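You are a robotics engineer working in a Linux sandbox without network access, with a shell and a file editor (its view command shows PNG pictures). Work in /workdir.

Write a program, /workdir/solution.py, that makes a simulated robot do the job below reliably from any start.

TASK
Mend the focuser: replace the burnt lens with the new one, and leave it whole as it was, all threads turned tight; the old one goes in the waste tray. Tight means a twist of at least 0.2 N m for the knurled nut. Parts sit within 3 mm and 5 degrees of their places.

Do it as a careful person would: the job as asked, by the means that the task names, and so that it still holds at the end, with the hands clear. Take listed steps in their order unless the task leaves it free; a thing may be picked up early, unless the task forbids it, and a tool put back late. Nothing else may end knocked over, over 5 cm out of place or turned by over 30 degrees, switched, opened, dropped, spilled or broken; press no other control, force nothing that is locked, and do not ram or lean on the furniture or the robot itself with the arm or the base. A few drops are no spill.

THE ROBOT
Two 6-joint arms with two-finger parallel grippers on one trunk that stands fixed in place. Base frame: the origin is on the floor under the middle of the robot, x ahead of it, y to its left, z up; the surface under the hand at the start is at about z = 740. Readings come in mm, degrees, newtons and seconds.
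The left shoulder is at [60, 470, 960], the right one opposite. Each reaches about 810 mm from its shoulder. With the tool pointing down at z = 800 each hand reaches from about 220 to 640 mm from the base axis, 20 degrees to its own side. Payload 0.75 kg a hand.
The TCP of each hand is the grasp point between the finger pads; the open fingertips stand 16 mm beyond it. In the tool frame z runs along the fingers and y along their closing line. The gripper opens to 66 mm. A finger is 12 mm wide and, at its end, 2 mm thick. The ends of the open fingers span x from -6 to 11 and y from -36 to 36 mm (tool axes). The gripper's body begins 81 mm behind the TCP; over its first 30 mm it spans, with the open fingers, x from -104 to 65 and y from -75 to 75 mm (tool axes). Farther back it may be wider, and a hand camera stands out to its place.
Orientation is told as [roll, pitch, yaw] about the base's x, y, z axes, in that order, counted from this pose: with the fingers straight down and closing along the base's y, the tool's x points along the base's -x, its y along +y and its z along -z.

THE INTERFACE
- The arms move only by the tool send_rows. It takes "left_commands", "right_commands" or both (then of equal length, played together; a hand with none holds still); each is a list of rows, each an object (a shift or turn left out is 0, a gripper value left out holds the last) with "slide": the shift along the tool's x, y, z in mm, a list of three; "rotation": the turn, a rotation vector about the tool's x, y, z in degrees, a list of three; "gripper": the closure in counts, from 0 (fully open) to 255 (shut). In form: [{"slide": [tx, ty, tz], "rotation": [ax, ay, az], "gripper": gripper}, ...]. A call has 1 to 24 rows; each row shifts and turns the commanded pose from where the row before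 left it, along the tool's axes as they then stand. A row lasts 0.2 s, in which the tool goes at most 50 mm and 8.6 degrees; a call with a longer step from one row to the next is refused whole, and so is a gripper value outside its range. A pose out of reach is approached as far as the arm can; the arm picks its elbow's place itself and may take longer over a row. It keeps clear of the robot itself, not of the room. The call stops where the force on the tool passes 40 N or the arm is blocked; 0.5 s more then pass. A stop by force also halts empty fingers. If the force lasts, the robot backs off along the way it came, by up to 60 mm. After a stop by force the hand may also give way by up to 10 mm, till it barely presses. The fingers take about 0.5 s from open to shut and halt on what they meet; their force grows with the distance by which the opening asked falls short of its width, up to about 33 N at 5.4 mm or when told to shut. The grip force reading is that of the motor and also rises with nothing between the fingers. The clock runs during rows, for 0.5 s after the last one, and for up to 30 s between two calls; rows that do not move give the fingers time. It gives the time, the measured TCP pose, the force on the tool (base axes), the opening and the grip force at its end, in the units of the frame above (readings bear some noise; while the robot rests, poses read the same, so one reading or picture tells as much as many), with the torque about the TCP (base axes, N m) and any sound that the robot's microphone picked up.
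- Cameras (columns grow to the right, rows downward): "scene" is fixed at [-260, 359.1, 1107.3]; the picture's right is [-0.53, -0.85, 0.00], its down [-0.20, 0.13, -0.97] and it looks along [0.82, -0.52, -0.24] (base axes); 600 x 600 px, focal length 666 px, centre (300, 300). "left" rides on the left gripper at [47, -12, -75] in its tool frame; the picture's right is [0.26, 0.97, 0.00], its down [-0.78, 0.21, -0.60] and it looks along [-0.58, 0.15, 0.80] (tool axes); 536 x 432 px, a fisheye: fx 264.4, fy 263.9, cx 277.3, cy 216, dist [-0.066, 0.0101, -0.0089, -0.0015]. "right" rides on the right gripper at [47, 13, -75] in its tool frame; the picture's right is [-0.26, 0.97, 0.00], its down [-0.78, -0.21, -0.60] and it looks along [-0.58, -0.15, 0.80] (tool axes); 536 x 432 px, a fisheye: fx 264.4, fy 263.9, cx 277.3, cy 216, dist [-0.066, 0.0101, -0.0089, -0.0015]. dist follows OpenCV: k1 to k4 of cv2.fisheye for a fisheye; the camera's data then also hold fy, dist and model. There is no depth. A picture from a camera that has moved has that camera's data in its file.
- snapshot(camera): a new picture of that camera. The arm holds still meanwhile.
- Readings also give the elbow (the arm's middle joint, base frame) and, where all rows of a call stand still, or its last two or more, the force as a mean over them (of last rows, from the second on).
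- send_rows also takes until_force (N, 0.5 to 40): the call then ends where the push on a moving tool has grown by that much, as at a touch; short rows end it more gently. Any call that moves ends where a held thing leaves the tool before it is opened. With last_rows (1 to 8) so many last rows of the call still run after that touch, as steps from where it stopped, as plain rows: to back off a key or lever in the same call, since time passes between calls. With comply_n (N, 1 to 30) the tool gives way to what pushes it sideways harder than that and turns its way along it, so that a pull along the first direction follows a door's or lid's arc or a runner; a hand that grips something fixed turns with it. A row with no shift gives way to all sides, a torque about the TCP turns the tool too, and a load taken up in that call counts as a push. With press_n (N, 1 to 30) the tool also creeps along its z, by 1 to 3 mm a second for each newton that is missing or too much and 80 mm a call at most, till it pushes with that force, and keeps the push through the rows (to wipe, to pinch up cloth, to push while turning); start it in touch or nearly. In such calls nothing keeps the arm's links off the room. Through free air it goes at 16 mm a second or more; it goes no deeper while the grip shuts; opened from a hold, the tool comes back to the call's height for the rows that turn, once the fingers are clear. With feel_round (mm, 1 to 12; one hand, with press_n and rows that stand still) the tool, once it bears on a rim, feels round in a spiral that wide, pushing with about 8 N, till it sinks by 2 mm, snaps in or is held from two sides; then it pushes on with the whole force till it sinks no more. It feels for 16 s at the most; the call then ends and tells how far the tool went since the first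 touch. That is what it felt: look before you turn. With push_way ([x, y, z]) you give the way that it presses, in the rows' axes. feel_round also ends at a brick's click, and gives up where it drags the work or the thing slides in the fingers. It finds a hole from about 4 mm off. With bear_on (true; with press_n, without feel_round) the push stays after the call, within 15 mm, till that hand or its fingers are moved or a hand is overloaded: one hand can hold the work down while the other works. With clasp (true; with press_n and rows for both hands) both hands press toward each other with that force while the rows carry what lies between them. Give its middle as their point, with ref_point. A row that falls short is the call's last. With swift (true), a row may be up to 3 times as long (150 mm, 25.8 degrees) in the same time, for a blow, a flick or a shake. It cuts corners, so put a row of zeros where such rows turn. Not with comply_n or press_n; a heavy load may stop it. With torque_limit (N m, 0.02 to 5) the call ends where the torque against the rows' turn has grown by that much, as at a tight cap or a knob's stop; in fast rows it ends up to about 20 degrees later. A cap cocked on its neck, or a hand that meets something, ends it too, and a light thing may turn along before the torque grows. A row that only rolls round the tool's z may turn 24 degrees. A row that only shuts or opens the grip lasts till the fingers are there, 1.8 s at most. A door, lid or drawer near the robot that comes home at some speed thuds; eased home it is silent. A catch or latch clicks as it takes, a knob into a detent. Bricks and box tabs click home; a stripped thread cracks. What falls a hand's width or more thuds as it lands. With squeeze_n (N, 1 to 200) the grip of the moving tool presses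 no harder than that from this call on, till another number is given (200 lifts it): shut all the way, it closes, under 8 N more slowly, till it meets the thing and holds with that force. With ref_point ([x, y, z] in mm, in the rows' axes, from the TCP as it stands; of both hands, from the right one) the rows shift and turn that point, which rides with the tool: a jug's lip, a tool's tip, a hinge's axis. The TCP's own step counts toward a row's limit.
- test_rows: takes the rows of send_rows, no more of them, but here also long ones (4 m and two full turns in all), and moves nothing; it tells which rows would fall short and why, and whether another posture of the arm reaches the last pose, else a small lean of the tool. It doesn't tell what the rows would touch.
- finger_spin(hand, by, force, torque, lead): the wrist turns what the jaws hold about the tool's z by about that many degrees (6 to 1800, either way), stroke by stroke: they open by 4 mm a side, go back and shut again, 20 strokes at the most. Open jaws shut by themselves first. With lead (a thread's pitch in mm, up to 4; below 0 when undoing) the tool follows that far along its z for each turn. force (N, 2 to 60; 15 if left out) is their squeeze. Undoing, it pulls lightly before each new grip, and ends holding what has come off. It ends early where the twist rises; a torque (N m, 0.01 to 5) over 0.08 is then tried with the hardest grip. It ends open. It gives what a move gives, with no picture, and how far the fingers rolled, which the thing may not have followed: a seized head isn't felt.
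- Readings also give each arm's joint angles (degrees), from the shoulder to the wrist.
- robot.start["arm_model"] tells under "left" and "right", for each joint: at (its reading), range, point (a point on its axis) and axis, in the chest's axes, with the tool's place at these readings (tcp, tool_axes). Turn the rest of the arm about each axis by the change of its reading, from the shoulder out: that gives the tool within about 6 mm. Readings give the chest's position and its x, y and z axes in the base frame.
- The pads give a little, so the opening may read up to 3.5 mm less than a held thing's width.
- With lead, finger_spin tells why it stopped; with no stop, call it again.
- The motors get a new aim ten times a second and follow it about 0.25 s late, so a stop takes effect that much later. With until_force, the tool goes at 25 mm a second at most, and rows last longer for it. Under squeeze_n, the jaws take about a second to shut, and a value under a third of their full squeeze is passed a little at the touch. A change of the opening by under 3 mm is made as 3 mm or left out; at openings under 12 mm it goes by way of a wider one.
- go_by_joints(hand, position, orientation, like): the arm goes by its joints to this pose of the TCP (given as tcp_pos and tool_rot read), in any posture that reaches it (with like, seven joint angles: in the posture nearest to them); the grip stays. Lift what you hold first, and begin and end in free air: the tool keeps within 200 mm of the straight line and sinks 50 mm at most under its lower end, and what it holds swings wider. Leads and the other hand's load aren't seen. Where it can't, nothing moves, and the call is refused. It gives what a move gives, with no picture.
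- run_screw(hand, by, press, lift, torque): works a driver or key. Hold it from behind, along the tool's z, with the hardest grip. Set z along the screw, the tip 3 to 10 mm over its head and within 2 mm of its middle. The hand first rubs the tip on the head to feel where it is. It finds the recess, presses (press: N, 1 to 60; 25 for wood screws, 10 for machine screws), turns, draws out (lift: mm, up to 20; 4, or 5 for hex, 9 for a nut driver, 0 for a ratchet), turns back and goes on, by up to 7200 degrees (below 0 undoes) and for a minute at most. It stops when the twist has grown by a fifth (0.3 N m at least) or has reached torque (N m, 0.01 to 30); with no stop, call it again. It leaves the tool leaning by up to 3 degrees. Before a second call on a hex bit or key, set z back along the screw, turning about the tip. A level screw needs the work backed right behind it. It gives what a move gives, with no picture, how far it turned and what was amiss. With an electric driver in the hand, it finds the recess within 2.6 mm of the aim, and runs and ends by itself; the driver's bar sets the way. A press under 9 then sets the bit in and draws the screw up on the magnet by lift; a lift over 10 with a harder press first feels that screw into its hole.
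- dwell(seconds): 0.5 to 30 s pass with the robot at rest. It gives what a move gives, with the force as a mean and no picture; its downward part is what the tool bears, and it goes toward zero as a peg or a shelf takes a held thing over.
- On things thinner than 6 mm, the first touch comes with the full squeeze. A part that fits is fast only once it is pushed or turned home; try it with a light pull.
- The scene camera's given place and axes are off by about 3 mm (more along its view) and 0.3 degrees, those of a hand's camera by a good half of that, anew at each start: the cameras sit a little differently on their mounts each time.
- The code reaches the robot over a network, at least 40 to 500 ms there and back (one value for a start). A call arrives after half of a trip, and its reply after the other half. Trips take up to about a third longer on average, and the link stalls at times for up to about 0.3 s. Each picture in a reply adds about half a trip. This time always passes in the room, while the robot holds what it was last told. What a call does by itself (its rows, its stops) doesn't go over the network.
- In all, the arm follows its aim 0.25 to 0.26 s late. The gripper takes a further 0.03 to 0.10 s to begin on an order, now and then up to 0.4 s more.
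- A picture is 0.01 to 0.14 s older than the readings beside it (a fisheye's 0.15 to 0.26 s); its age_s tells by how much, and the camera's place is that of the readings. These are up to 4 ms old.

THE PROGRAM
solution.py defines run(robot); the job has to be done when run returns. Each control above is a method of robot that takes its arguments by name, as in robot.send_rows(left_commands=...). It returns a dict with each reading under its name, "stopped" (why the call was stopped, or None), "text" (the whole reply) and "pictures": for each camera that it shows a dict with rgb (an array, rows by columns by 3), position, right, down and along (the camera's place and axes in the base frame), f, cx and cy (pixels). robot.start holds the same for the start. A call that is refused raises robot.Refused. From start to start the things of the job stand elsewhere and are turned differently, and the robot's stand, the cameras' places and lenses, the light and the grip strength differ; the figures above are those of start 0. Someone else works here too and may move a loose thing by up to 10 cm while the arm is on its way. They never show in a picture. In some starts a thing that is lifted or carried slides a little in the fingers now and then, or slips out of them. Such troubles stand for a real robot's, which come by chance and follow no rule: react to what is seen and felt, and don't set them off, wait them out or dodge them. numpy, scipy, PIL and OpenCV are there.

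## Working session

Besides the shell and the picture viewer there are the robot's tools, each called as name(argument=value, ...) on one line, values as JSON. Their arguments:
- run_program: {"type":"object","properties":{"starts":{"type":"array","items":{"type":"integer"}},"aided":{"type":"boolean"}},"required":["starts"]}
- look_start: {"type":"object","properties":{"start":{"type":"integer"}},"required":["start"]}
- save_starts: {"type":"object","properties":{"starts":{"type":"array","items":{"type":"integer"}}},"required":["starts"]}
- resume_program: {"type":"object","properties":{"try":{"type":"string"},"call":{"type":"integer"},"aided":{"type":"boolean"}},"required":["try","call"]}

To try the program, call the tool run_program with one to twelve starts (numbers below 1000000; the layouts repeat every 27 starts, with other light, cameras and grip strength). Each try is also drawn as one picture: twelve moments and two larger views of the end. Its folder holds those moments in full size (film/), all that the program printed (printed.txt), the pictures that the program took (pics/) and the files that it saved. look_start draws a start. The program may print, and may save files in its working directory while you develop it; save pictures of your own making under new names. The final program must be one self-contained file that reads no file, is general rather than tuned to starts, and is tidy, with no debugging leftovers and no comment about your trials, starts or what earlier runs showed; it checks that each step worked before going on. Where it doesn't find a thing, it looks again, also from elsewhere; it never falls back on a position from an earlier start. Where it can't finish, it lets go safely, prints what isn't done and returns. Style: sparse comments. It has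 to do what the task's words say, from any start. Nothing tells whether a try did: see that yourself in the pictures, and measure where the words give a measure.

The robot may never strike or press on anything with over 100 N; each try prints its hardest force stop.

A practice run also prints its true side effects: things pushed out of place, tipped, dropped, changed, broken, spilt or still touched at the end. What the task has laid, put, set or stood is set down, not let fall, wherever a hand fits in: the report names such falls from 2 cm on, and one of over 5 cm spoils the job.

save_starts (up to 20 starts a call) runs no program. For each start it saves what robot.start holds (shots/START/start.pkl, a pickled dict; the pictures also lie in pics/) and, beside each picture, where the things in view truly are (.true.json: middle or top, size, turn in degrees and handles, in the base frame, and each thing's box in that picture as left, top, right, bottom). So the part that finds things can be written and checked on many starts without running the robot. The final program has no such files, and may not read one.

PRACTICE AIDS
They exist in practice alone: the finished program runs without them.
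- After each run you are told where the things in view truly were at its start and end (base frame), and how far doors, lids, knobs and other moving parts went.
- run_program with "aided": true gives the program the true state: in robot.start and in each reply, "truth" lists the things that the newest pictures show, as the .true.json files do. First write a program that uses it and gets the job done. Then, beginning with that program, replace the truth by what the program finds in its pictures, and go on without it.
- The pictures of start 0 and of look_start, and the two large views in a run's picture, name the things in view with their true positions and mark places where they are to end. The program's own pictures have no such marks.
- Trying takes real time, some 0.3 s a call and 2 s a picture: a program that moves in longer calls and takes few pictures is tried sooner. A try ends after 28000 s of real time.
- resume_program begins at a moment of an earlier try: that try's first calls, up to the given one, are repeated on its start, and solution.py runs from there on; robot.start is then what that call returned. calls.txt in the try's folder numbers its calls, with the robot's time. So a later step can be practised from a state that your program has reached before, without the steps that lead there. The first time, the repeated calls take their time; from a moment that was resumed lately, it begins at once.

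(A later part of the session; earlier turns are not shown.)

```bash
cd /workdir; cat dev/job.py
```

```text
from hand import *
from itertools import product
from scipy.optimize import least_squares

def locate(v,solids,W,sig,span=0,others=(),top=1,hidden=(),name=''):
    """Fits a thing in a view, beginning at the pose W. Gives its pose and the share of its edges found."""
    C=inv(v.T); T0=C@W; others=[(S,C@P) for S,P in others]; blind=v.blind+[(S,C@P) for S,P in hidden]
    starts=shift_search(v,solids,T0,others,blind,span,top) if span else [T0]
    if span: starts=[pose(T[:3,3],T0[:3,:3]) if sig[3]<.03 else T for T in starts]
    T,score,e=max((fit(v,solids,T,others,blind,(T0,sig),(10,6,4,3,2.5) if span>15 else (6,4,3,2.5)) for T in starts),key=lambda r:r[1])
    log_fit(v,name,v.T@T,score,e); W1=v.T@T; note('    see',name,round(score,2),W1[:3,3],round(yaw_of(W1),1),'tilt',np.degrees(W1[:2,2]),'moved',W1[:3,3]-W[:3,3])  #dbg
    return v.T@T,score

def pinch(p,yaw=0,lean=0,tip=0,pad=3):
    """The tool with its fingertips at p, leaning about its closing line and tipped across it."""
    return pose(p,rz(yaw)@DOWN@expm([np.radians(tip),0,0])@expm([0,-np.radians(lean),0]))@pose([-pad,0,-TIP])
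def plate_grasps(lean=0): return [pinch([3*np.tan(np.radians(lean))*c,0,3+abs(lean)/20],90-90*c,lean) for c in (1,-1)]
def gap(A,B): return np.linalg.norm(A[:2,3]-B[:2,3])
def on_table(W): return pose([W[0,3],W[1,3],TOP],rz(yaw_of(W)))

class Job:
    def __init__(s,robot):
        s.robot=robot; s.right,s.left=Hand(robot,'right'),Hand(robot,'left')
        s.stack=['blue','green','burnt','red','white']; s.nuts={-1:0,1:0}; s.loose={}; s.views=[]
        s.stand=s.tray=None
    def stand_solids(s): return stand_model(s.stack,s.nuts)
    def blocks(s,*skip):
        out=[b for name,W in s.loose.items() if name not in skip for b in part_blocks(name,W)]
        if 'stand' not in skip: out+=stack_blocks(s.stand)+[block(s.stand,85,60,0,15)]
        if 'tray' not in skip: out.append(block(s.tray,95,60,0,30))
        return out
    def fits(s,h,G,width,skip=(),room=8,spare=4,rise=70):
        """The joint angles for a grasp that the hand can reach from above without touching anything."""
        if clearance(app(G,hull_points(h.side,width)),s.blocks(*skip))>room and h.posture(raised(G,rise),spare) is not None:
            return h.posture(G,spare)
    def choose(s,h,W,grasps,width,skip=(),**kw):
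        found=[(abs(q[5]),i) for i,g in enumerate(grasps) for q in [s.fits(h,W@g,width,skip,**kw)] if q is not None]
        return grasps[min(found)[1]] if found else None
    def travel(s,h,T,high=TOP+165):
        here=h.pose
        if gap(T,here)>25 or angle(T[:3,:3]@here[:3,:3].T)>25:
            if here[2,3]<high-5: h.move(s.within(h,raised(here,high-here[2,3])),still=0)
            if T[2,3]<high-5: h.move(s.within(h,raised(T,high-T[2,3])),step=40,still=0)
        h.move(T,still=2)
    def within(s,h,T,most=592):
        """Draws a pose toward the shoulder until the arm reaches it."""
        d=app(T,[0,0,-200])-h.shoulder; r=np.hypot(*d[:2]); limit=np.sqrt(most**2-d[2]**2)
        return pose(np.r_[d[:2]/r*min(0,limit-r),0])@T
    def ahead(s,h,W): return heading(W[:3,3]-h.shoulder)

    def check_mount(s,h,v):
        M,share=fit_mount(v,h.side,h.width,h.mount)
        if share>.3: h.mount=M
        v.T=h.pose@h.mount; v.blind=[(fingers(h.width),inv(h.mount))]
    def calibrate(s):
        """Views of the stand from several sides tell how the right hand truly lies against its readings."""
        h=s.right; S=s.stand_solids(); seen=[]; ahead=s.ahead(h,s.stand); h.grip(66)
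        for turn,back,z in ((0,20,260),(-115,40,185),(0,60,175),(115,40,185)):
            p=s.stand[:3,3]-back*rz(ahead)[:,0]; p[2]=TOP+z
            s.travel(h,s.within(h,tool_at(p,ahead+turn)@pose([-30,0,0]))); v=h.look(); s.views.append(v)
            if not seen: s.check_mount(h,v)
            W,score=locate(v,S,s.stand,[30,30,30,.2,.2,.2],40,name='stand')
            if score>.4: seen.append((h.raw,inv(v.T)@W)); s.stand=W
        if len(seen)<3: return False
        def model(x):
            pivot=pose([0,0,TIP]); M=pivot@pose(R=expm([x[3],x[4],0]))@inv(pivot)@h.mount
            return [pose(raw[:3,3]+[0,0,x[5]],expm(x[:3])@raw[:3,:3])@M@T for raw,T in seen],M,pose(x[6:9],expm([x[9],x[10],0])@rz(x[11]))
        def residual(x,firm):
            Ws,M,W=model(x); D=[pose([0,0,-60])@inv(W)@V@pose([0,0,60]) for V in Ws]
            return np.concatenate([np.r_[d[:3,3]/.7,logm(d[:3,:3])/.003] for d in D]+[x[3:5]/.005,x[:3]/.05,x[5:6]/3,firm*np.r_[x[8]-TOP,x[9:11]*300]])
        for firm in (0,10):
            r=least_squares(residual,np.r_[np.zeros(6),s.stand[:3,3],0,0,yaw_of(s.stand)],x_scale=[.01]*5+[1]*4+[.01,.01,1],args=(firm,)); x=r.x
            if np.hypot(*x[9:11])>.025: break
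        note('calibrated',np.degrees(x[:5]),x[5:9],np.degrees(x[9:11]),round(x[11],1),round(r.cost,1))  #dbg
        if r.cost>200: return False
        h.dR,h.dp=expm(x[:3]),np.array([0,0,x[5]]); _,h.mount,s.stand=model(x)
        return True
    def align(s,h,solids,W,others=()):
        """Corrects a hand's readings by one view of a thing whose pose is known."""
        v=h.look(); s.check_mount(h,v)
        seen,score=locate(v,solids,W,[30,30,20,.06,.06,.06],40,others,3,name='align')
        if score<.5 or angle(seen[:3,:3].T@W[:3,:3])>10: return False
        P=W@inv(seen)@h.pose; h.dR=P[:3,:3]@h.raw[:3,:3].T; h.dp=P[:3,3]-h.raw[:3,3]
        note('aligned',round(score,2),h.dp,np.degrees(logm(h.dR)))  #dbg
        return True
    def see_stand(s,v,span=12,sig=(4,4,.7,.004,.004,.05),hidden=()):
        W,score=locate(v,s.stand_solids(),level(s.stand),sig,span,hidden=hidden,name='stand')
        if score>.35: s.stand=W
        return score>.35
    def visit_stand(s,h,T):
        """Goes to a pose over the stand, given in the stand's axes, and finds the stand anew from there."""
        for _ in range(3):
            s.travel(h,s.within(h,s.stand@T)); v=h.look()
            if s.see_stand(v,20,(10,10,1.5,.006,.006,.1)): return
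            s.find_stand()
        raise Trouble('the stand is lost from sight')
    def find_stand(s): raise Trouble('the stand is lost from sight')
    def find_part(s,h,name): raise Trouble('the %s is lost from sight'%name)
    def see_part(s,h,name,span):
        W=s.loose[name]; v=h.look(); turn=1e-4 if 'nut' in name else span/100
        W,score=locate(v,part_model(name),level(W),[span,span,2.5,.01,.01,turn],span,top=2,hidden=[(s.stand_solids(),s.stand)],name=name)
        if score>.45: s.loose[name]=level(W)
        return score>.45
    def in_hand(s,h,v,held):
        W,score=locate(v,part_model(h.holds),h.pose@held,[4,2,3,.03,.1,.03] if 'nut' not in h.holds else [3,1,2,.02,.05,1e-4],12,top=2,name='held')
        return inv(h.pose)@W if score>.4 else held

    def spot(s,name,wanted=lambda W:True):
        """A free place on the table for a part, near the stand and within easy reach of the right hand."""
        h=s.right; nut='nut' in name; blocks=s.blocks(name)
        half=(38,38) if nut else (72,56)
        body=ring(np.array(list(product(np.linspace(-1,1,9),np.linspace(-1,1,7))))*half,0)
        places=[(x,y) for x in range(240,600,15) for y in range(-480,120,15) if 300<np.hypot(x-h.shoulder[0],y-h.shoulder[1])<545]
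        places.sort(key=lambda p:np.hypot(*(p-s.stand[:2,3]))+.3*max(0,np.hypot(*(p-h.shoulder[:2]))-480))
        for (x,y),turn in product(places,(0,) if nut else (0,-45,45,90)):
            W=pose([x,y,TOP]); W[:3,:3]=rz(s.ahead(h,W)+turn); G=W@plate_grasps()[0]
            if clearance(app(W,body),blocks)>6 and s.is_clear(W,G,nut) and s.fits(h,G,66,(name,),20,8) is not None and wanted(W): return W
        raise Trouble('there is no room on the table for the '+name)
    def is_clear(s,W,G,nut): return W[0,3]>285 and W[1,3]>-400
    def pick(s,h,name,grasps):
        """Takes a part from the table. Gives its pose in the hand."""
        nut='nut' in name; opening=44 if nut else 66
        for _ in range(5):
            W=s.loose[name]
            if nut: W=s.loose[name]=pose(W[:3,3],rz(s.ahead(h,W)))
            g=s.choose(h,W,grasps,opening,(name,),room=4,spare=0)
            if g is None: return None
            h.grip(opening); s.travel(h,raised(W@g,65))
            if not s.see_part(h,name,30): s.find_part(h,name); continue
            if gap(W,s.loose[name])>20: continue
            h.move(raised(s.loose[name]@g,22),step=12,still=2)
            if not s.see_part(h,name,10): s.find_part(h,name); continue
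            G=s.loose[name]@g; h.move(raised(G,9),step=6); h.settle(raised(G,8),.7 if nut else 1.2,3,1)
            h.lower(G,step=4)
            if h.error(G)[0][2]>-5 and abs(h.grip(0)-(23.5 if nut else 47.5))<3.5:
                note('picked',name,h.error(G)[0],h.width)  #dbg
                held=inv(h.pose)@s.loose.pop(name); h.holds=name
                h.move(raised(h.pose,30),step=10,still=2)
                return s.in_hand(h,h.look(),held)
            note('missed',name,h.error(G)[0],h.width)  #dbg
            if h.width>8: h.grip(opening)
            h.move(raised(h.pose,40))
        raise Trouble('the %s could not be picked up'%name)
    def put(s,h,held,W):
        name=h.holds; s.travel(h,raised(W@inv(held),40)); held=s.in_hand(h,h.look(),held)
        G=W@inv(held); h.move(raised(G,12),step=10); h.lower(raised(G,-12))
        note('put',name,h.error(G)[0],h.force)  #dbg
        s.loose[name]=on_table(h.pose@held); h.relax(); h.grip(h.width+12); h.move(raised(h.pose,45),step=12)

    def nut_pose(s,x,rise): return s.stand@pose([46*x,0,100+rise])
    def over_nut(s,h,x,roll):
        yaw=s.ahead(h,s.nut_pose(x,0))-roll
        return pinch([46*x,0,145],yaw-yaw_of(s.stand),pad=0)
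    def take_nut(s,h,x):
        """Sees how high the nut stands and shuts the fingers on it, with the wrist's axis through it."""
        v=h.look()
        if not s.see_stand(v): raise Trouble('the stand is lost from sight')
        N,score=locate(v,nut_model(hole=s.nuts[x]>2),s.nut_pose(x,s.nuts[x]),[.4,.4,1.5,1e-4,1e-4,1e-4],name='nut')
        s.nuts[x]=float(np.clip((inv(s.stand)@N)[2,3]-100,0,9))
        G=pinch(app(N,[0,0,max(5,8.5-s.nuts[x])]),tool_yaw(h.pose),pad=0); h.settle(G,.45,1.5,.7)
        e=h.error(G)[0]; h.grip(0)
        note('  take',e,h.width,'rise',round(s.nuts[x],1),round(score,2),[t[0][2] for t in truth('nut')],quiet=True)  #dbg
        return abs(h.width-23.2)<2.5
    def regrip(s,h,x,roll):
        for _ in range(3):
            h.grip(34); h.roll(roll,last=[{},{}],torque_limit=.15)
            if s.take_nut(h,x): return
        raise Trouble('a nut could not be gripped')
    def undo_nut(s,x):
        if x not in s.nuts: return
        h=s.right; name='nut %d'%x; spot=s.spot(name); h.grip(36); s.visit_stand(h,s.over_nut(h,x,160))
        h.move(pinch(app(s.nut_pose(x,0),[0,0,12]),tool_yaw(h.pose),pad=0),step=10); turned=0
        for stroke in range(16):
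            s.regrip(h,x,160); seen=s.nuts[x]; start=h.roll_angle()
            h.roll(-160); turned+=start-h.roll_angle(); s.nuts[x]=min(7.6,seen+1.1)
            if turned<2400 or seen<5.5: continue
            P=h.pose; held=inv(P)@s.nut_pose(x,7.5); h.move(raised(P,14),step=4,free=False)
            note('nut lift',stroke,h.pose[:3,3]-P[:3,3],h.force,h.width)  #dbg
            if h.pose[2,3]-P[2,3]>7 and h.width>20:
                del s.nuts[x]; h.holds=name; h.move(raised(P,35))
                return s.put(h,held,pose(spot[:3,3],rz(yaw_of(spot)-wrap(tool_yaw(P)-yaw_of(s.stand)))))
            h.grip(34); h.move(P,step=4)
        raise Trouble('a nut does not come off')
    def slip_on(s,h,held,seat,depth):
        """Brings the held part's holes over the posts and lowers it till the posts are depth deep in them."""
        solids=part_model(h.holds); seat=seat.copy(); seat[2,3]=POST
        s.travel(h,raised(s.stand@seat@inv(held),25))
        held=s.in_hand(h,h.look(),held); h.move(raised(s.stand@seat@inv(held),8),step=6,still=2)
        for dx,dy in [(0,0)]*3+[(1.2*np.cos(a),1.2*np.sin(a)) for a in np.arange(9)*2.4]:
            v=h.look(); held=s.in_hand(h,v,held)
            s.see_stand(v,0,(1,1,.5,.002,.002,.008),[(solids,h.pose@held)])
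            G=pose([dx,dy,0])@s.stand@seat@inv(held); h.settle(raised(G,4),.4,2,.5); e=h.error(G)
            h.lower(raised(G,-depth-2),2.5,2.,.3); sunk=h.error(G)[0][2]
            note('slip on',h.holds,*e,'sunk',round(sunk,1),h.error(G)[0][:2],h.force,held[:3,3])  #dbg
            if sunk>depth-2.5: return held
            h.move(raised(G,7),step=4,still=2)
        raise Trouble('the %s does not go onto the posts'%h.holds)
    def do_nut(s,x):
        h=s.right; name='nut %d'%x
        if x not in s.nuts:
            h.grip(36); over=s.over_nut(h,x,-160); s.visit_stand(h,over)
            held=s.pick(h,name,[pinch([0,0,5],yaw,pad=0) for yaw in (0,60,-60,120,-120)])
            if held is None: raise Trouble('a nut lies out of reach')
            held=s.slip_on(h,held,pose([46*x,0,0],rz(yaw_of(over@held))),6)
            s.nuts[x]=7.5; h.holds=None; h.roll(160); s.nuts[x]=7.
        for stroke in range(16):
            s.regrip(h,x,-160); seen=s.nuts[x]; start=h.roll_angle()
            d=h.roll(160,rate=23.5 if seen>2 else 12,torque_limit=.2); turned=h.roll_angle()-start
            s.nuts[x]=max(0,seen-turned/288); note('  turned',round(turned),h.torque,quiet=not d['stopped'])  #dbg
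            if d['stopped'] and s.nuts[x]<1.5 and s.tighten(h): break
        else: raise Trouble('a nut does not turn tight')
        h.grip(36); h.move(raised(h.pose,40)); s.nuts[x]=0
    def tighten(s,h):
        twist=[]
        for _ in range(5):
            if h.roll_angle()>165: break
            h.send([dict(rotation=[0,0,3]),{},{}]); twist.append(h.torque[2])
            if twist[-1]>.33: break
        note('tighten',np.array(twist),round(h.roll_angle()))  #dbg
        return bool(twist) and max(twist)>.27

    def take_off(s,kind,wanted=lambda W:True):
        if kind not in s.stack: return
        h=s.right; spot=s.spot(kind,wanted); seat=pose([0,0,SEAT[kind]])
        g=s.choose(h,s.stand@seat,plate_grasps(),66,('stand',),spare=0)
        if g is None: raise Trouble('the stand is out of reach')
        for _ in range(3):
            h.grip(66); s.visit_stand(h,pose([0,0,135])@g)
            h.move(raised(s.stand@seat@g,8),step=12,still=2); s.see_stand(h.look())
            G=s.stand@seat@g; h.settle(G,.5,1.5,.6)
            if abs(h.grip(0)-47.5)<3: break
        else: raise Trouble('the %s plate could not be gripped'%kind)
        P=h.pose; held=inv(P)@s.stand@seat; s.stack.remove(kind); h.holds=kind
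        for z in np.arange(14,POST-SEAT[kind]+22,14):
            h.move(raised(P,z),step=5,still=0)
            note('  lift',h.pose[:3,3]-P[:3,3],h.force,quiet=True)  #dbg
        if h.pose[2,3]-P[2,3]<POST-SEAT[kind]+3: raise Trouble('the %s plate sticks on the posts'%kind)
        s.put(h,held,spot@plate_grasps()[0]@inv(g))
    def put_on(s,kind):
        if kind in s.stack: return
        h=s.right; seat=pose([0,0,SEAT[kind]]); g=s.choose(h,s.stand@seat,plate_grasps(),66,('stand',),spare=0)
        if g is None: raise Trouble('the stand is out of reach')
        h.grip(66); s.visit_stand(h,pose([0,0,150])@g); s.visit_stand(h,pose([0,0,120])@g)
        held=s.pick(h,kind,plate_grasps())
        if held is None: raise Trouble('the %s lies out of reach'%kind)
        seat=seat@pose(R=rz(180*round(yaw_of(g@held)/180)))
        held=s.slip_on(h,held,seat,9)
        G=s.stand@seat@inv(held); G[:2,3]=h.pose[:2,3]; h.lower(raised(G,-8),4,3,.15); short=-h.error(G)[0][2]
        note('seated',kind,h.error(G),h.force)  #dbg
        h.relax(); h.grip(62); s.stack.append(kind); h.move(pose([0,0,135-SEAT[kind]])@G,step=12)
```

```bash
cd /workdir; cat tools/n.sh; ls runs; grep -n "" runs/021_start4/notes.txt | sed -n '1,400p' | grep -v "take\|see nut\|see stand" | cut -c1-190 | sed -n '60,260p'
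```

```text
#!/bin/bash
# usage: n.sh run [indent]  notes up to an indent level
for d in /workdir/runs/$1*; do echo "== $d"; grep -vE "^[0-9/]+ {${2:-3},}[a-z]" $d/notes.txt | cut -c1-${3:-190}; done
002_start1
004_start4
005_start20
005_start4
006_start4
006_start7
007_start7
008_start7
009_start7
010_start7
011_start7
012_start7
013_start7
014_start0
014_start1
014_start15
014_start17
014_start21
014_start25
015_start0
015_start1
015_start15
015_start21
015_start25
015_start9
016_start0
016_start1
016_start15
016_start17
016_start21
017_start0
018_start0
018_start15
018_start17
018_start21
019_start16
019_start25
019_start5
020_start16
020_start25
021_start23
021_start4
123:316/40     lower 10.2 [ 1.02 -0.14  3.7 ] [-0.06  0.09 -0.01] [3.1 1.2 1.7]
124:317/40     lower 4.0 [ 1.12 -0.24 -1.9 ] [-0.06  0.09 -0.01] [2.1 1.  1.6]
125:318/40     lower 1.5 [ 1.02 -0.04 -0.9 ] [ 0.03  0.04 -0.01] [-1.7 -1.7  0.4]
126:319/40     lower 0 [ 0.92 -0.04 -2.03] [ 0.12 -0.01 -0.  ] [-1.2 -1.9  0.2]
127:319/40 slip on lens [-0.38  0.26 -1.73] [ 0.07 -0.1  -0.1 ] sunk 9.0 [ 0.92 -0.04] [-1.2 -1.9  0.2] [ 3.69 -0.23 20.2 ]
128:320/40     lower 52.5 [-0.1 -0.4  1.6] [ 0.12 -0.01 -0.  ] [2.2 0.6 1.7]
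129:321/40     lower 46.9 [-0.2 -0.5 -1.5] [ 0.08  0.13 -0.  ] [1.3 0.4 5.4]
130:322/40     lower 42.9 [-0.2 -0.3 -0.2] [ 0.17  0.08 -0.  ] [2.2 1.4 1.2]
131:323/40     lower 38.9 [-0.4 -0.2 -0.5] [ 0.17  0.08 -0.  ] [2.3 0.2 1.9]
132:324/40     lower 34.9 [-0.3 -0.2 -1.3] [ 0.08  0.13 -0.  ] [3.1 1.5 1.1]
133:325/40     lower 30.9 [-0.3 -0.1 -0.6] [-0.15 -0.08 -0.01] [2.4 1.3 2.2]
134:326/40     lower 26.9 [-0.4  0.  -0.3] [-0.15 -0.08 -0.01] [2.2 1.3 1.7]
135:327/40     lower 22.9 [-0.2  0.1 -1.5] [-0.2  -0.17 -0.01] [2.1 1.3 1.4]
136:328/40     lower 18.9 [-0.5 -0.1 -0.7] [-0.2  -0.17 -0.01] [2.4 1.4 1.5]
137:329/40     lower 14.9 [-0.5 -0.1 -0.4] [-0.2  -0.17 -0.01] [2.2 1.9 0.4]
138:330/40     lower 10.9 [-0.3  0.1 -0.2] [-0.24 -0.03 -0.01] [3.2 1.3 1.7]
139:331/40     lower 6.9 [-0.6  0.1 -0.6] [-0.24 -0.03 -0.01] [2.8 0.8 7.2]
140:332/40     lower 2.9 [-1.7 -0.3 -4.1] [-0.45  0.21 -0.01] [0.4 0.4 5.8]
141:332/40 seated lens (array([-1.7 , -0.3 ,  0.97]), array([-0.45,  0.21, -0.01])) [0.4 0.4 5.8]
144:345/43     see red 0.95 [ 331.05 -269.07  739.47] 171.7 tilt [-0.24 -0.01] moved [ 0.42  0.32 -0.53]
145:347/44     see red 0.94 [ 331.06 -269.06  739.31] 171.6 tilt [-0.56  0.  ] moved [ 0.01  0.01 -0.16]
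146:349/44     lower 3.9 [-0.57  0.4   0.8 ] [ 0.11 -0.01  0.12] [0.2 0.3 2.3]
147:350/44     lower 0 [-0.17  0.1   0.31] [ 0.21 -0.02  0.12] [0.2 0.3 2. ]
148:351/44 picked red [-0.57  0.1   0.51] 47.3
149:353/45     see held 0.92 [ 332.78 -269.58  769.16] 171.3 tilt [-1.49 -0.25] moved [ 0.05 -0.18 -0.52]
150:357/46     see held 0.92 [ 467.82 -151.12  876.03] -119.7 tilt [0.67 0.61] moved [ 0.01 -0.   -0.08]
151:359/47     see held 0.9 [ 466.74 -153.5   858.46] -119.5 tilt [0.25 0.03] moved [ 0.03  0.01 -0.02]
153:360/47     lower 13.7 [0.05 0.84 6.  ] [ 0.03 -0.25 -0.21] [3.2 2.  1.9]
154:361/47     lower 5.2 [ 0.15  1.04 -0.7 ] [ 0.03 -0.25 -0.21] [1.  0.4 1.2]
155:362/47     lower 2.7 [ 0.25  0.94 -0.5 ] [ 0.06 -0.39 -0.2 ] [1.6 1.1 1.8]
156:363/47     lower 0.2 [-0.15  0.84 -0.7 ] [ 0.06 -0.38 -0.1 ] [1.  1.6 1.6]
157:364/47     lower 0 [-0.15  0.94 -0.52] [ 0.06 -0.38 -0.1 ] [1.  1.8 0.6]
158:364/47 slip on red [-0.15  0.34 -5.22] [ 0.02 -0.25 -0.41] sunk 10.5 [-0.15  0.94] [1.  1.8 0.6] [ 3.55 -0.19 18.94]
159:365/47     lower 35.0 [ 0.5 -0.2  2.8] [-0.18 -0.01 -0.11] [4.5 4.  8. ]
160:366/47     lower 28.2 [ 0.4 -0.2 -3.8] [-0.18 -0.01 -0.11] [ 1.2  1.7 15.4]
161:366/47 seated red (array([  0.4 ,  -0.2 , -24.02]), array([-0.18, -0.01, -0.11])) [ 1.2  1.7 15.4]
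164:379/50     see white 0.93 [ 299.51 -150.33  740.25] -37.1 tilt [-0.01  0.02] moved [-0.2  -0.08  0.25]
165:381/51     see white 0.96 [ 300.29 -150.43  739.78] -37.1 tilt [-0.17  0.11] moved [ 0.79 -0.1  -0.48]
166:384/51     lower 3.9 [-1.02 -1.74 -0.4 ] [-0.57  0.26 -0.22] [-1.6 -1.9  2.4]
167:385/51     lower 0 [-0.42 -1.34 -1.12] [-0.35  0.22 -0.22] [-1.8 -2.2  2.8]
168:386/51 picked white [-0.42 -1.24 -0.72] 47.4
169:388/52     see held 0.9 [ 301.21 -147.84  770.26] -37.1 tilt [-0.84  0.21] moved [0.57 1.07 0.3 ]
170:392/53     see held 0.87 [ 466.79 -152.34  878.91] 60.4 tilt [-0.35  0.27] moved [ 0.05 -0.03 -0.09]
171:394/54     see held 0.9 [ 466.51 -153.67  858.94] 60.1 tilt [-0.34  0.63] moved [ 0.   -0.    0.13]
173:401/54     lower 12.0 [1.51 0.68 1.9 ] [-0.11  0.06 -0.11] [4.8 3.5 4.3]
174:402/54     lower 7.6 [ 1.41  0.58 -2.4 ] [-0.2   0.11 -0.11] [0.6 1.  4.2]
175:403/54     lower 5.1 [ 1.11  0.38 -4.5 ] [-0.02  0.02 -0.11] [-7.7 -5.1  4.2]
176:404/54     lower 2.6 [ 1.01  0.38 -7.  ] [-0.07 -0.07 -0.11] [-7.3 -4.8  7. ]
177:404/54 slip on white [-0.59 -0.92 -3.51] [-0.36  0.44 -0.02] sunk 1.4 [1.01 0.38] [-7.3 -4.8  7. ] [ 2.77 -0.2  19.24]
178:406/55     see held 0.92 [ 465.33 -153.91  859.41] 59.9 tilt [ 0.37 -0.35] moved [ 0.01  0.03 -0.14]
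180:410/55     lower 11.4 [-0.53 -0.3   1.3 ] [ 0.21 -0.   -0.15] [0.1 1.1 2.3]
181:411/55     lower 7.6 [-0.43 -0.1  -1.6 ] [ 0.21 -0.   -0.15] [2.3 1.3 8.2]
182:412/55     lower 5.1 [-0.43 -0.1  -4.  ] [ 0.08  0.18 -0.16] [ 4.5  3.4 14.6]
183:412/55 slip on white [-0.23  0.   -2.89] [ 0.12  0.05 -0.15] sunk 1.9 [-0.43 -0.1 ] [ 4.5  3.4 14.6] [ 2.73 -0.19 19.38]
184:414/56     see held 0.9 [ 466.42 -155.27  861.09] 60.1 tilt [-0.32  0.01] moved [0.06 0.04 0.07]
186:419/56     lower 12.1 [ 1.54 -0.17  2.  ] [ 0.05 -0.4  -0.1 ] [-1.1 -0.5  1.6]
187:420/56     lower 7.6 [ 1.54 -0.27 -2.4 ] [ 0.05 -0.4  -0.1 ] [-0.8 -1.9  3.9]
188:421/56     lower 5.1 [-0.06 -1.17 -4.1 ] [-0.2  -0.03 -0.11] [ 1.7  1.1 13. ]
189:421/56 slip on white [-0.06 -0.17 -3.55] [ 0.    0.31 -0.22] sunk 1.8 [-0.06 -1.17] [ 1.7  1.1 13. ] [ 2.67 -0.22 19.31]
190:423/57     see held 0.9 [ 465.28 -154.97  862.07] 60.2 tilt [ 0.08 -0.21] moved [0.01 0.06 0.05]
192:430/57     lower 12.2 [ 0.25 -0.3   1.9 ] [ 0.49 -0.26 -0.2 ] [-2.6 -3.5  1.2]
193:431/57     lower 7.8 [ 0.15 -0.6  -2.3 ] [ 0.4  -0.21 -0.2 ] [-2.6 -3.   5.9]
194:431/57 slip on white [ 0.65  1.4  -3.74] [ 0.53 -0.39 -0.09] sunk 0.9 [ 0.15 -0.6 ] [-2.6 -3.   5.9] [ 2.61 -0.19 19.26]
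195:433/58     see held 0.92 [ 467.71 -154.31  857.53] 60.3 tilt [0.11 0.17] moved [-0.02  0.    0.03]
197:440/58     lower 12.0 [ 1.44 -0.21  0.8 ] [ 0.08 -0.28  0.03] [-1.6  0.   1.8]
198:441/58     lower 8.7 [ 0.44 -0.51 -1.5 ] [-0.05 -0.09  0.23] [-0.5 -2.2  2.1]
199:442/58     lower 6.2 [-0.16 -0.31 -3.  ] [-0.17  0.09  0.02] [ 5.   1.5 13.6]
200:442/58 slip on white [ 0.14  0.59 -3.5 ] [ 0.19  0.11 -0.28] sunk 1.8 [-0.16 -0.31] [ 5.   1.5 13.6] [ 2.62 -0.18 19.23]
201:444/59     see held 0.91 [ 464.14 -152.8   859.89] 60.1 tilt [-0.09 -0.12] moved [0.03 0.03 0.07]
203:451/59     lower 13.8 [-1.26  0.09  0.9 ] [ 0.09 -0.14  0.19] [-1.1 -1.1  0.6]
204:452/59     lower 10.4 [-1.66 -0.21 -0.9 ] [ 0.05 -0.    0.19] [ 2.6  0.6 -0.6]
205:453/59     lower 7.9 [-1.66 -0.61 -2.2 ] [-0.21  0.15  0.29] [ 4.4  4.1 13. ]
206:453/59 slip on white [-1.46 -0.21 -5.28] [-0.04  0.05  0.19] sunk 0.9 [-1.66 -0.61] [ 4.4  4.1 13. ] [ 2.58 -0.19 19.16]
207:455/60     see held 0.89 [ 469.68 -155.72  862.01] 60.2 tilt [-0.42 -0.37] moved [0.04 0.06 0.01]
209:460/60     lower 12.8 [0.44 0.88 1.6 ] [ 0.18 -0.22  0.32] [-6.7 -5.2 -2.3]
210:461/60     lower 8.7 [ 0.64  0.88 -1.5 ] [ 0.26 -0.27  0.42] [-3.9 -3.8 -0.1]
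211:462/60     lower 6.2 [-0.06  0.38 -3.6 ] [ 0.14 -0.08  0.42] [-7.4 -5.9  4.2]
212:462/60 slip on white [-0.26  0.28 -4.26] [-0.11  0.28  0.  ] sunk 1.2 [-0.06  0.38] [-7.4 -5.9  4.2] [ 2.51 -0.2  19.15]
213:464/61     see held 0.89 [ 469.35 -151.2   865.25] 60.1 tilt [-0.34 -0.15] moved [0.02 0.01 0.03]
215:471/61     lower 14.2 [ 0.05 -0.73  2.1 ] [ 0.22 -0.22 -0.  ] [-2.5  0.2 -0.4]
216:472/61     lower 9.6 [ 0.05  0.07 -0.5 ] [ 0.22 -0.22 -0.  ] [1.5 2.8 4.2]
217:473/61     lower 7.1 [-0.15  0.17 -2.7 ] [ 0.14 -0.17 -0.  ] [1.7 0.9 5. ]
218:473/61 slip on white [-0.65 -1.33 -5.71] [-0.11  0.21 -0.01] sunk 1.2 [-0.15  0.17] [1.7 0.9 5. ] [ 2.49 -0.21 19.12]
219:475/62     see held 0.92 [ 463.22 -155.72  862.96] 60.1 tilt [-0.12 -0.4 ] moved [ 0.04  0.06 -0.03]
221:482/62     lower 11.8 [-0.72 -0.3   1.2 ] [ 0.02 -0.13 -0.11] [-2.7 -2.8  0.6]
222:483/62     lower 8.1 [ 0.08 -0.5  -1.7 ] [ 0.11 -0.18 -0.21] [ 0.5 -0.7  3.8]
223:484/62     lower 5.6 [ 0.28 -0.9  -1.5 ] [ 0.15 -0.32 -0.21] [0.  0.3 2.1]
224:485/62     lower 3.1 [ 0.68 -0.7  -0.7 ] [ 0.06 -0.27 -0.21] [3.3 1.  0.7]
225:486/62     lower 0.6 [ 0.68 -1.1  -1.1 ] [ 0.06 -0.27 -0.21] [ 1.1  1.6 -0.1]
226:487/62     lower 0 [ 0.68 -0.8  -0.68] [ 0.15 -0.32 -0.21] [0.1 0.3 0.7]
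227:487/62 slip on white [-0.82 -0.3  -3.28] [-0.13  0.2   0.07] sunk 10.3 [ 0.68 -0.8 ] [0.1 0.3 0.7] [ 2.42 -0.21 19.14]
228:488/62     lower 19.2 [-0.2 -0.2 -0.5] [ 0.15 -0.32 -0.21] [0.7 0.5 1.2]
229:489/62     lower 15.2 [-0.5 -0.4 -1. ] [ 0.06 -0.27 -0.21] [ 0.  -0.3  5.6]
230:490/62     lower 11.2 [-0.6 -0.3 -4.2] [ 0.06 -0.27 -0.21] [-1.   0.8 14. ]
231:490/62 seated white (array([-0.6 , -0.3 , -7.38]), array([ 0.06, -0.27, -0.21])) [-1.   0.8 14. ]
235:508/65     lower 3.8 [1.15 0.31 0.9 ] [ 0.22 -0.18  0.02] [-2.7 -3.   1. ]
236:509/65     lower 0 [-0.55 -1.79 -0.5 ] [-0.41  0.31 -0.48] [-0.4  1.1  2.5]
237:510/65 picked nut -1 [-0.55 -1.69 -0.4 ] 23.0
238:512/66     see held 0.89 [360.62 -88.86 771.29] 51.7 tilt [0.19 0.25] moved [ 0.11  0.49 -0.5 ]
239:515/67     see held 0.94 [ 487.58 -110.08  879.53] -161.4 tilt [2.47 0.93] moved [-0.15 -0.05  0.75]
240:517/68     see held 0.78 [ 485.98 -112.1   857.57] -161.0 tilt [0.55 0.08] moved [-0.22  0.08 -0.42]
242:519/68     lower 8.7 [0.84 0.49 3.2 ] [ 0.07 -0.01  0.27] [-3.9 -2.9  0.9]
243:520/68     lower 3.0 [ 0.84  0.59 -1.  ] [ 0.23 -0.17  0.27] [-6.3 -5.3  1.2]
244:521/68     lower 0.5 [ 0.64  0.39 -0.3 ] [ 0.26 -0.26  0.27] [-3.4 -2.8  1.5]
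245:522/68     lower 0 [-0.26  0.39 -0.63] [ 0.2  -0.07  0.27] [ 3.8  3.7 10.2]
246:522/68 slip on nut -1 [ 0.14  0.09 -3.23] [ 0.2  -0.08 -0.03] sunk 7.4 [-0.26  0.39] [ 3.8  3.7 10.2] [ 1.05 -0.54 21.4 ]
250:534/69   turned 319 [-0.29 -0.09 -0.01]
254:541/70   turned 319 [-0.02 -0.13  0.05]
258:552/71   turned 319 [-0.25 -0.04  0.05]
262:563/72   turned 319 [-0.1   0.14  0.05]
266:574/73   turned 319 [-0.18 -0.08  0.  ]
270:579/74   turned 319 [ 0.04 -0.15  0.02]
```

View /workdir/runs/021_start4/film.png

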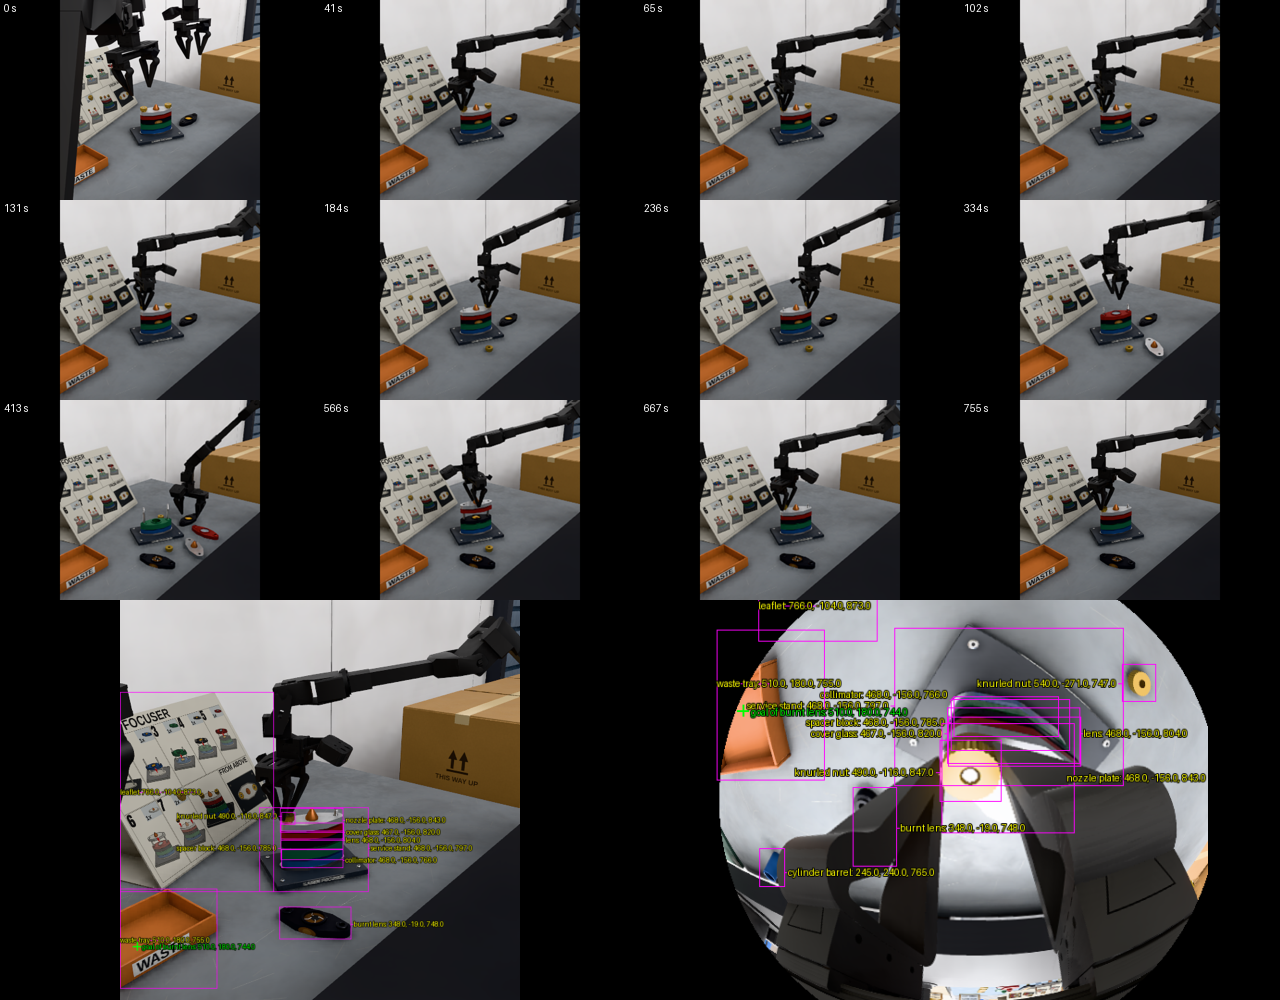

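```bash
cd /workdir; cat tools/wedge.py; python3 tools/wedge.py 2>&1 | head -60; cat tmp/common.py; cat tmp/wedge2.py; cat tools/lay.py; python3 tools/lay.py
```

```text
import sys;sys.path.insert(0,'/workdir/tools')
from lay import *
ims=[]
for s in (0,1,3,5,9,15,16,17,21,25,13,26):
    T=things(s); S=T['service stand']; c=np.array(S['centre'][:2]); im=np.full((400,400,3),255,np.uint8); k=1.1
    px=lambda P:np.round(np.c_[200-(P[:,1]-c[1])*k,200-(P[:,0]-c[0])*k]).astype(np.int32)
    def poly(t,xy,col,th=1): cv2.polylines(im,[px(app(pose(t['centre'],rz(t['yaw'])),ring(xy,0)))],True,col,th,cv2.LINE_AA)
    poly(S,box(85,60),(0,0,0)); poly(S,OUT,(0,0,255)); L=T['lens']; poly(L,OUT,(0,150,0),2)
    for x in (-46,46): poly(L,circle(8.6,x),(0,150,0))
    poly(L,circle(19.6),(0,150,0)); poly(T['waste tray'],box(95,60),(0,128,255))
    for r in (500,585): cv2.polylines(im,[px(circle(r,60,-470,200))],True,(255,0,0))
    cv2.putText(im,'%d stand tilt %d lens tilt %d z %d'%(s,S['tilt'],L['tilt'],L['centre'][2]),(5,15),0,.5,(0,0,0)); ims.append(im)
cv2.imwrite('tmp/a.png',np.vstack([np.hstack(ims[i:i+4]) for i in range(0,12,4)]))
from job import *
import itertools
def tr(name): return [t for t in LAST['d']['truth'] if t['name']==name and 'centre' in t]
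def rel():
    S,L=tr('service stand'),tr('lens')
    if not S or not L: return S and S[0]['centre'],L and L[0]['centre']
    S,L=S[0],L[0]; W=pose(S['centre'],rz(S['yaw']))
    return 'S',S['centre'],S['yaw'],S['tilt'],'L',app(inv(W),L['centre'])[:2].round(),L['centre'][2],wrap(L['yaw']-S['yaw'],180),L['tilt']
def begin(robot):
    j=Job(robot); h=j.right
    T={t['name']:t for t in robot.start['truth']}
    c=T['service stand']['centre']; j.stand=pose([c[0],c[1],740],rz(T['service stand']['yaw']))
    j.left.move(tool_at([300,350,1030],0))
    j.calibrate()
    off=(app(j.stand,[0,0,57])-c)*[1,1,0]
    L=(tr('lens') or [T['lens']])[0]; u=rz(L['yaw'])[:,0]; u=u*np.sign(u@(np.array(L['centre'])-c))
    return j,h,pose(np.array(L['centre'])+off-[0,0,8],rz(np.degrees(np.arctan2(u[1],u[0]))))
def boss_grip(j,h,W,swing=0):
    S=plate_model('lens'); hid=[([prism(box(87,62),0,18,DARK,DARK)],j.stand)]
    def grasp(W,t,a,b):
        return pose(app(W,[46,0,12]),rz(yaw_of(W)+90+t)@DOWN@expm(np.radians([a,0,0]))@expm(np.radians([0,b,0])))@pose([-3,0,-TIP])
    def cost(o):
        G=grasp(W,*o); c=app(W,[-14,0,0])
        room=min(clearance(app(pose(c)@pose(R=rz(a))@pose(-c)@G,hull_points('right',32)),stack_blocks(j.stand)) for a in (-swing,0,swing))
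        far=np.linalg.norm((j.within(h,raised(G,50),580)-raised(G,50))[:3,3])
        out=G[:3,1]*np.sign(G[:3,1]@W[:3,0])
        return abs(wrap(o[0],180))*.3+abs(o[1])*.8+abs(o[2])*.5+max(0,12-room)*3+far*3+(50 if out[2]>.01 else 0)+(100 if abs(wrap(tool_yaw(G)-30))>140 else 0),room
    o=min(itertools.product([a+b for a in (0,180) for b in (-40,-20,0,20,40)],(-16,-8,0,8,16),(-30,-20,-10,0,10,20,30)),key=cost); print('grasp',o,cost(o))
    G=grasp(W,*o); h.grip(32); j.travel(h,raised(G,45)); W,sc=locate(h.look(),S,W,[8,8,3,.1,.1,.1],15,name='lens',hidden=hid)
    h.move(raised(grasp(W,*o),14),step=8,still=2); W,sc=locate(h.look(),S,W,[4,4,3,.1,.1,.1],8,name='lens',hidden=hid)
    G=grasp(W,*o); h.settle(raised(G,10),side=1,up=4,turn=1)
    m=h.lower(raised(G,-14),2,1.8); h.relax(); print('met',m,h.error(G)[0],'grip',soft_grip(h),*rel())
    return W
def align(j,h):
    v=h.look(); h.mount,q=fit_mount(v,h.side,h.width,h.mount); v.T=h.pose@h.mount; v.blind=[(fingers(h.width),inv(h.mount))]
    W,sc=locate(v,j.stand_solids(),j.stand,[30,30,30,.1,.1,.1],40,name='stand',top=3)
    P=j.stand@inv(W)@h.pose; h.dR=P[:3,:3]@h.raw[:3,:3].T; h.dp=P[:3,3]-h.raw[:3,3]; print('align',round(sc,2),h.dp,np.degrees(logm(h.dR)))
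def left_hold(j):
    h=j.left; sg=np.sign(j.stand[:3,0]@(j.stand[:3,3]-h.shoulder)); F=j.stand@pose(R=rz(90-90*sg))
    for lean in (0,20,35,50,60):
        G=F@pose([-6,0,91],DOWN@expm([0,-np.radians(lean),0]))@pose([-3,0,-TIP+3])
        if np.allclose(j.within(h,G,585),G): break
    print('lean',lean,G[:3,2],G[:3,0])
    A=raised(G,45)@pose([0,0,-40]); h.move(raised(A,60)); h.move(A,still=2); align(j,h)
    h.move(raised(G,25)@pose([0,0,-10]),step=10,still=2); align(j,h); h.move(G,step=8); h.settle(G,1,2,1); print('left',h.grip(0),*rel())
def soft_grip(h):
    for w in np.arange(h.width-4,12,-4): 
        if h.grip(w)>w+2: break
    return h.grip(0)
import sys;sys.path[:0]=['/workdir/dev','/workdir/tmp']
from common import *
def run(robot):
  try:
    j,h,W=begin(robot); h.move(tool_at([420,-420,960],20)); left_hold(j); g=j.left
    W=boss_grip(j,h,W,0); h.look()
    P=h.pose; Q=g.pose; trim=h.lag.copy(); u=unit(W[:3,0]*[1,1,0])
    for d,up in ((10,0),(20,0),(30,0),(40,0),(50,0),(60,0),(60,10),(60,20),(60,30),(70,30),(90,30)):
        g.play([g.ik(g.untrue(pose(-u*min(d,60)*.25+[0,0,up])@Q),g.q)],still=0,free=False)
        r=h.play([h.ik(h.untrue(pose(u*d)@P),h.q)+trim],still=1,free=False); g.read(r)
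        print(d,up,h.pose[:3,3]-P[:3,3],h.force,g.force,h.width,*rel())
        if h.width<5 or r['stopped']: break
    h.look(); h.relax(); h.grip(36); h.move(raised(h.pose,70),still=2); g.relax(); g.grip(66); h.look()
  finally: dump()
import sys;sys.path.insert(0,'/workdir/dev')
from hand import *
import json
def things(s):
    T={}
    for c in ('scene','left','right'):
        for t in json.load(open(f'/workdir/shots/{s}/pics/000_{c}.true.json'))['things']:
            if 'centre' in t: T.setdefault(t['name'],t)
    return T
if __name__=='__main__':
  for s in range(27):
    T=things(s); S=T['service stand']; W=pose(S['centre'],rz(S['yaw'])); L=T.get('lens'); Y=T['waste tray']
    r=lambda c,y:round(np.hypot(c[0]-60,c[1]-y))
    print(s,'stand',S['centre'],S['yaw'],S['tilt'],r(S['centre'],-470),'| lens',L and (L['centre'],L['yaw'],L['tilt'],L['foot_top_z'],r(L['centre'],-470),'rel',app(inv(W),L['centre'])[:2].round(),wrap(L['yaw']-S['yaw'],180)),'| tray',Y['centre'][:2],Y['yaw'],r(Y['centre'],-470),r(Y['centre'],470))
0 stand [530.0, -252.0, 805.0] -89.0 5 518 | lens ([492.0, -330.0, 752.0], -43.0, 10, [740.0, 764.0], 454, 'rel', array([ 77., -39.]), 46.0) | tray [397.0, 6.0] 107.0 583 573
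1 stand [525.0, -254.0, 807.0] -55.0 8 513 | lens ([585.0, -302.0, 748.0], -68.0, 0, [740.0, 756.0], 551, 'rel', array([74., 22.]), -13.0) | tray [410.0, -64.0] -178.0 536 638
2 stand [457.0, -66.0, 797.0] -54.0 0 566 | lens ([644.0, -437.0, 748.0], -85.0, 0, [740.0, 756.0], 585, 'rel', array([410., -67.]), -31.0) | tray [560.0, 180.0] -90.0 820 578
3 stand [493.0, -136.0, 804.0] -16.0 8 547 | lens ([515.0, -236.0, 748.0], -59.0, 0, [740.0, 756.0], 512, 'rel', array([ 49., -90.]), -43.0) | tray [572.0, 118.0] -39.0 780 621
4 stand [468.0, -157.0, 797.0] -120.0 0 514 | lens ([438.0, -326.0, 748.0], -88.0, 0, [740.0, 756.0], 404, 'rel', array([161.,  59.]), 32.0) | tray [510.0, 180.0] -90.0 791 535
5 stand [545.0, -122.0, 801.0] -77.0 3 597 | lens ([519.0, -185.0, 756.0], -114.0, 8, [739.0, 772.0], 540, 'rel', array([ 56., -40.]), -37.0) | tray [560.0, 330.0] -90.0 943 519
6 stand [529.0, -147.0, 797.0] -133.0 0 569 | lens ([514.0, -348.0, 748.0], -88.0, 0, [740.0, 756.0], 470, 'rel', array([157., 126.]), 45.0) | tray [510.0, 180.0] -90.0 791 535
7 stand [484.0, -212.0, 797.0] -39.0 0 496 | lens ([623.0, -283.0, 748.0], -72.0, 0, [740.0, 756.0], 593, 'rel', array([153.,  32.]), -33.0) | tray [510.0, 180.0] -90.0 791 535
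8 stand [465.0, 53.0, 797.0] -66.0 0 661 | lens ([649.0, -141.0, 748.0], -68.0, 0, [740.0, 756.0], 675, 'rel', array([252.,  89.]), -2.0) | tray [510.0, 280.0] -90.0 875 488
9 stand [465.0, -44.0, 797.0] -138.0 0 588 | lens ([383.0, -102.0, 751.0], -96.0, 5, [739.0, 763.0], 490, 'rel', array([100., -12.]), 42.0) | tray [501.0, 202.0] -20.0 804 516
10 stand [486.0, -269.0, 797.0] -153.0 0 471 | lens ([376.0, -443.0, 748.0], 44.0, 0, [740.0, 756.0], 317, 'rel', array([177., 105.]), 17.0) | tray [510.0, 130.0] -90.0 750 564
11 stand [496.0, -114.0, 797.0] -27.0 0 563 | lens ([686.0, -358.0, 748.0], -69.0, 0, [740.0, 756.0], 636, 'rel', array([ 280., -131.]), -42.0) | tray [560.0, 180.0] -90.0 820 578
12 stand [377.0, -162.0, 797.0] -27.0 0 442 | lens ([597.0, -252.0, 748.0], -70.0, 0, [740.0, 756.0], 580, 'rel', array([237.,  20.]), -43.0) | tray [564.0, 84.0] 154.0 749 635
13 stand [505.0, -114.0, 797.0] -111.0 0 570 | lens ([391.0, -155.0, 748.0], -79.0, 0, [740.0, 756.0], 457, 'rel', array([ 79., -92.]), 32.0) | tray [455.0, 162.0] -80.0 745 501
14 stand [490.0, -66.0, 797.0] -96.0 0 590 | lens ([536.0, -308.0, 748.0], -106.0, 0, [740.0, 756.0], 503, 'rel', array([236.,  71.]), -10.0) | tray [610.0, 230.0] -90.0 890 600
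15 stand [496.0, -287.0, 797.0] -86.0 0 473 | lens ([566.0, -350.0, 751.0], -75.0, 6, [739.0, 764.0], 520, 'rel', array([68., 65.]), 11.0) | tray [569.0, 13.0] -95.0 702 684
16 stand [427.0, -105.0, 797.0] -12.0 0 518 | lens ([522.0, -95.0, 749.0], -58.0, 3, [739.0, 759.0], 595, 'rel', array([91., 30.]), -46.0) | tray [521.0, 115.0] 125.0 745 582
17 stand [517.0, -183.0, 797.0] -23.0 0 540 | lens ([607.0, -190.0, 750.0], -68.0, 5, [739.0, 761.0], 614, 'rel', array([86., 29.]), -45.0) | tray [510.0, 180.0] -90.0 791 535
18 stand [413.0, 18.0, 797.0] -45.0 0 602 | lens ([606.0, -375.0, 748.0], -87.0, 0, [740.0, 756.0], 554, 'rel', array([ 414., -141.]), -42.0) | tray [510.0, 280.0] -90.0 875 488
19 stand [461.0, -69.0, 797.0] -69.0 0 567 | lens ([673.0, -340.0, 748.0], -69.0, 0, [740.0, 756.0], 627, 'rel', array([329., 101.]), 0.0) | tray [510.0, 180.0] -90.0 791 535
20 stand [403.0, -197.0, 797.0] -30.0 0 438 | lens ([606.0, -332.0, 748.0], -74.0, 0, [740.0, 756.0], 563, 'rel', array([243., -15.]), -44.0) | tray [510.0, 180.0] -90.0 791 535
21 stand [535.0, -231.0, 800.0] -74.0 3 532 | lens ([495.0, -298.0, 754.0], -104.0, 6, [740.0, 769.0], 468, 'rel', array([ 53., -57.]), -30.0) | tray [505.0, -17.0] 167.0 635 660
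22 stand [450.0, -100.0, 797.0] -90.0 0 538 | lens ([512.0, -298.0, 748.0], -62.0, 0, [740.0, 756.0], 484, 'rel', array([198.,  62.]), 28.0) | tray [510.0, 280.0] -90.0 875 488
23 stand [463.0, -232.0, 797.0] -74.0 0 468 | lens ([584.0, -411.0, 748.0], -86.0, 0, [740.0, 756.0], 527, 'rel', array([205.,  67.]), -12.0) | tray [510.0, 180.0] -90.0 791 535
24 stand [350.0, 11.0, 797.0] -41.0 0 562 | lens ([624.0, -334.0, 748.0], -70.0, 0, [740.0, 756.0], 580, 'rel', array([433., -81.]), -29.0) | tray [510.0, 230.0] -90.0 832 510
25 stand [408.0, -119.0, 799.0] -63.0 3 494 | lens ([470.0, -163.0, 753.0], -74.0, 6, [739.0, 767.0], 512, 'rel', array([67., 35.]), -11.0) | tray [458.0, 160.0] -59.0 745 504
26 stand [373.0, -84.0, 797.0] -15.0 0 497 | lens ([499.0, -144.0, 748.0], -56.0, 0, [740.0, 756.0], 547, 'rel', array([137., -25.]), -41.0) | tray [492.0, 181.0] 40.0 781 520
```

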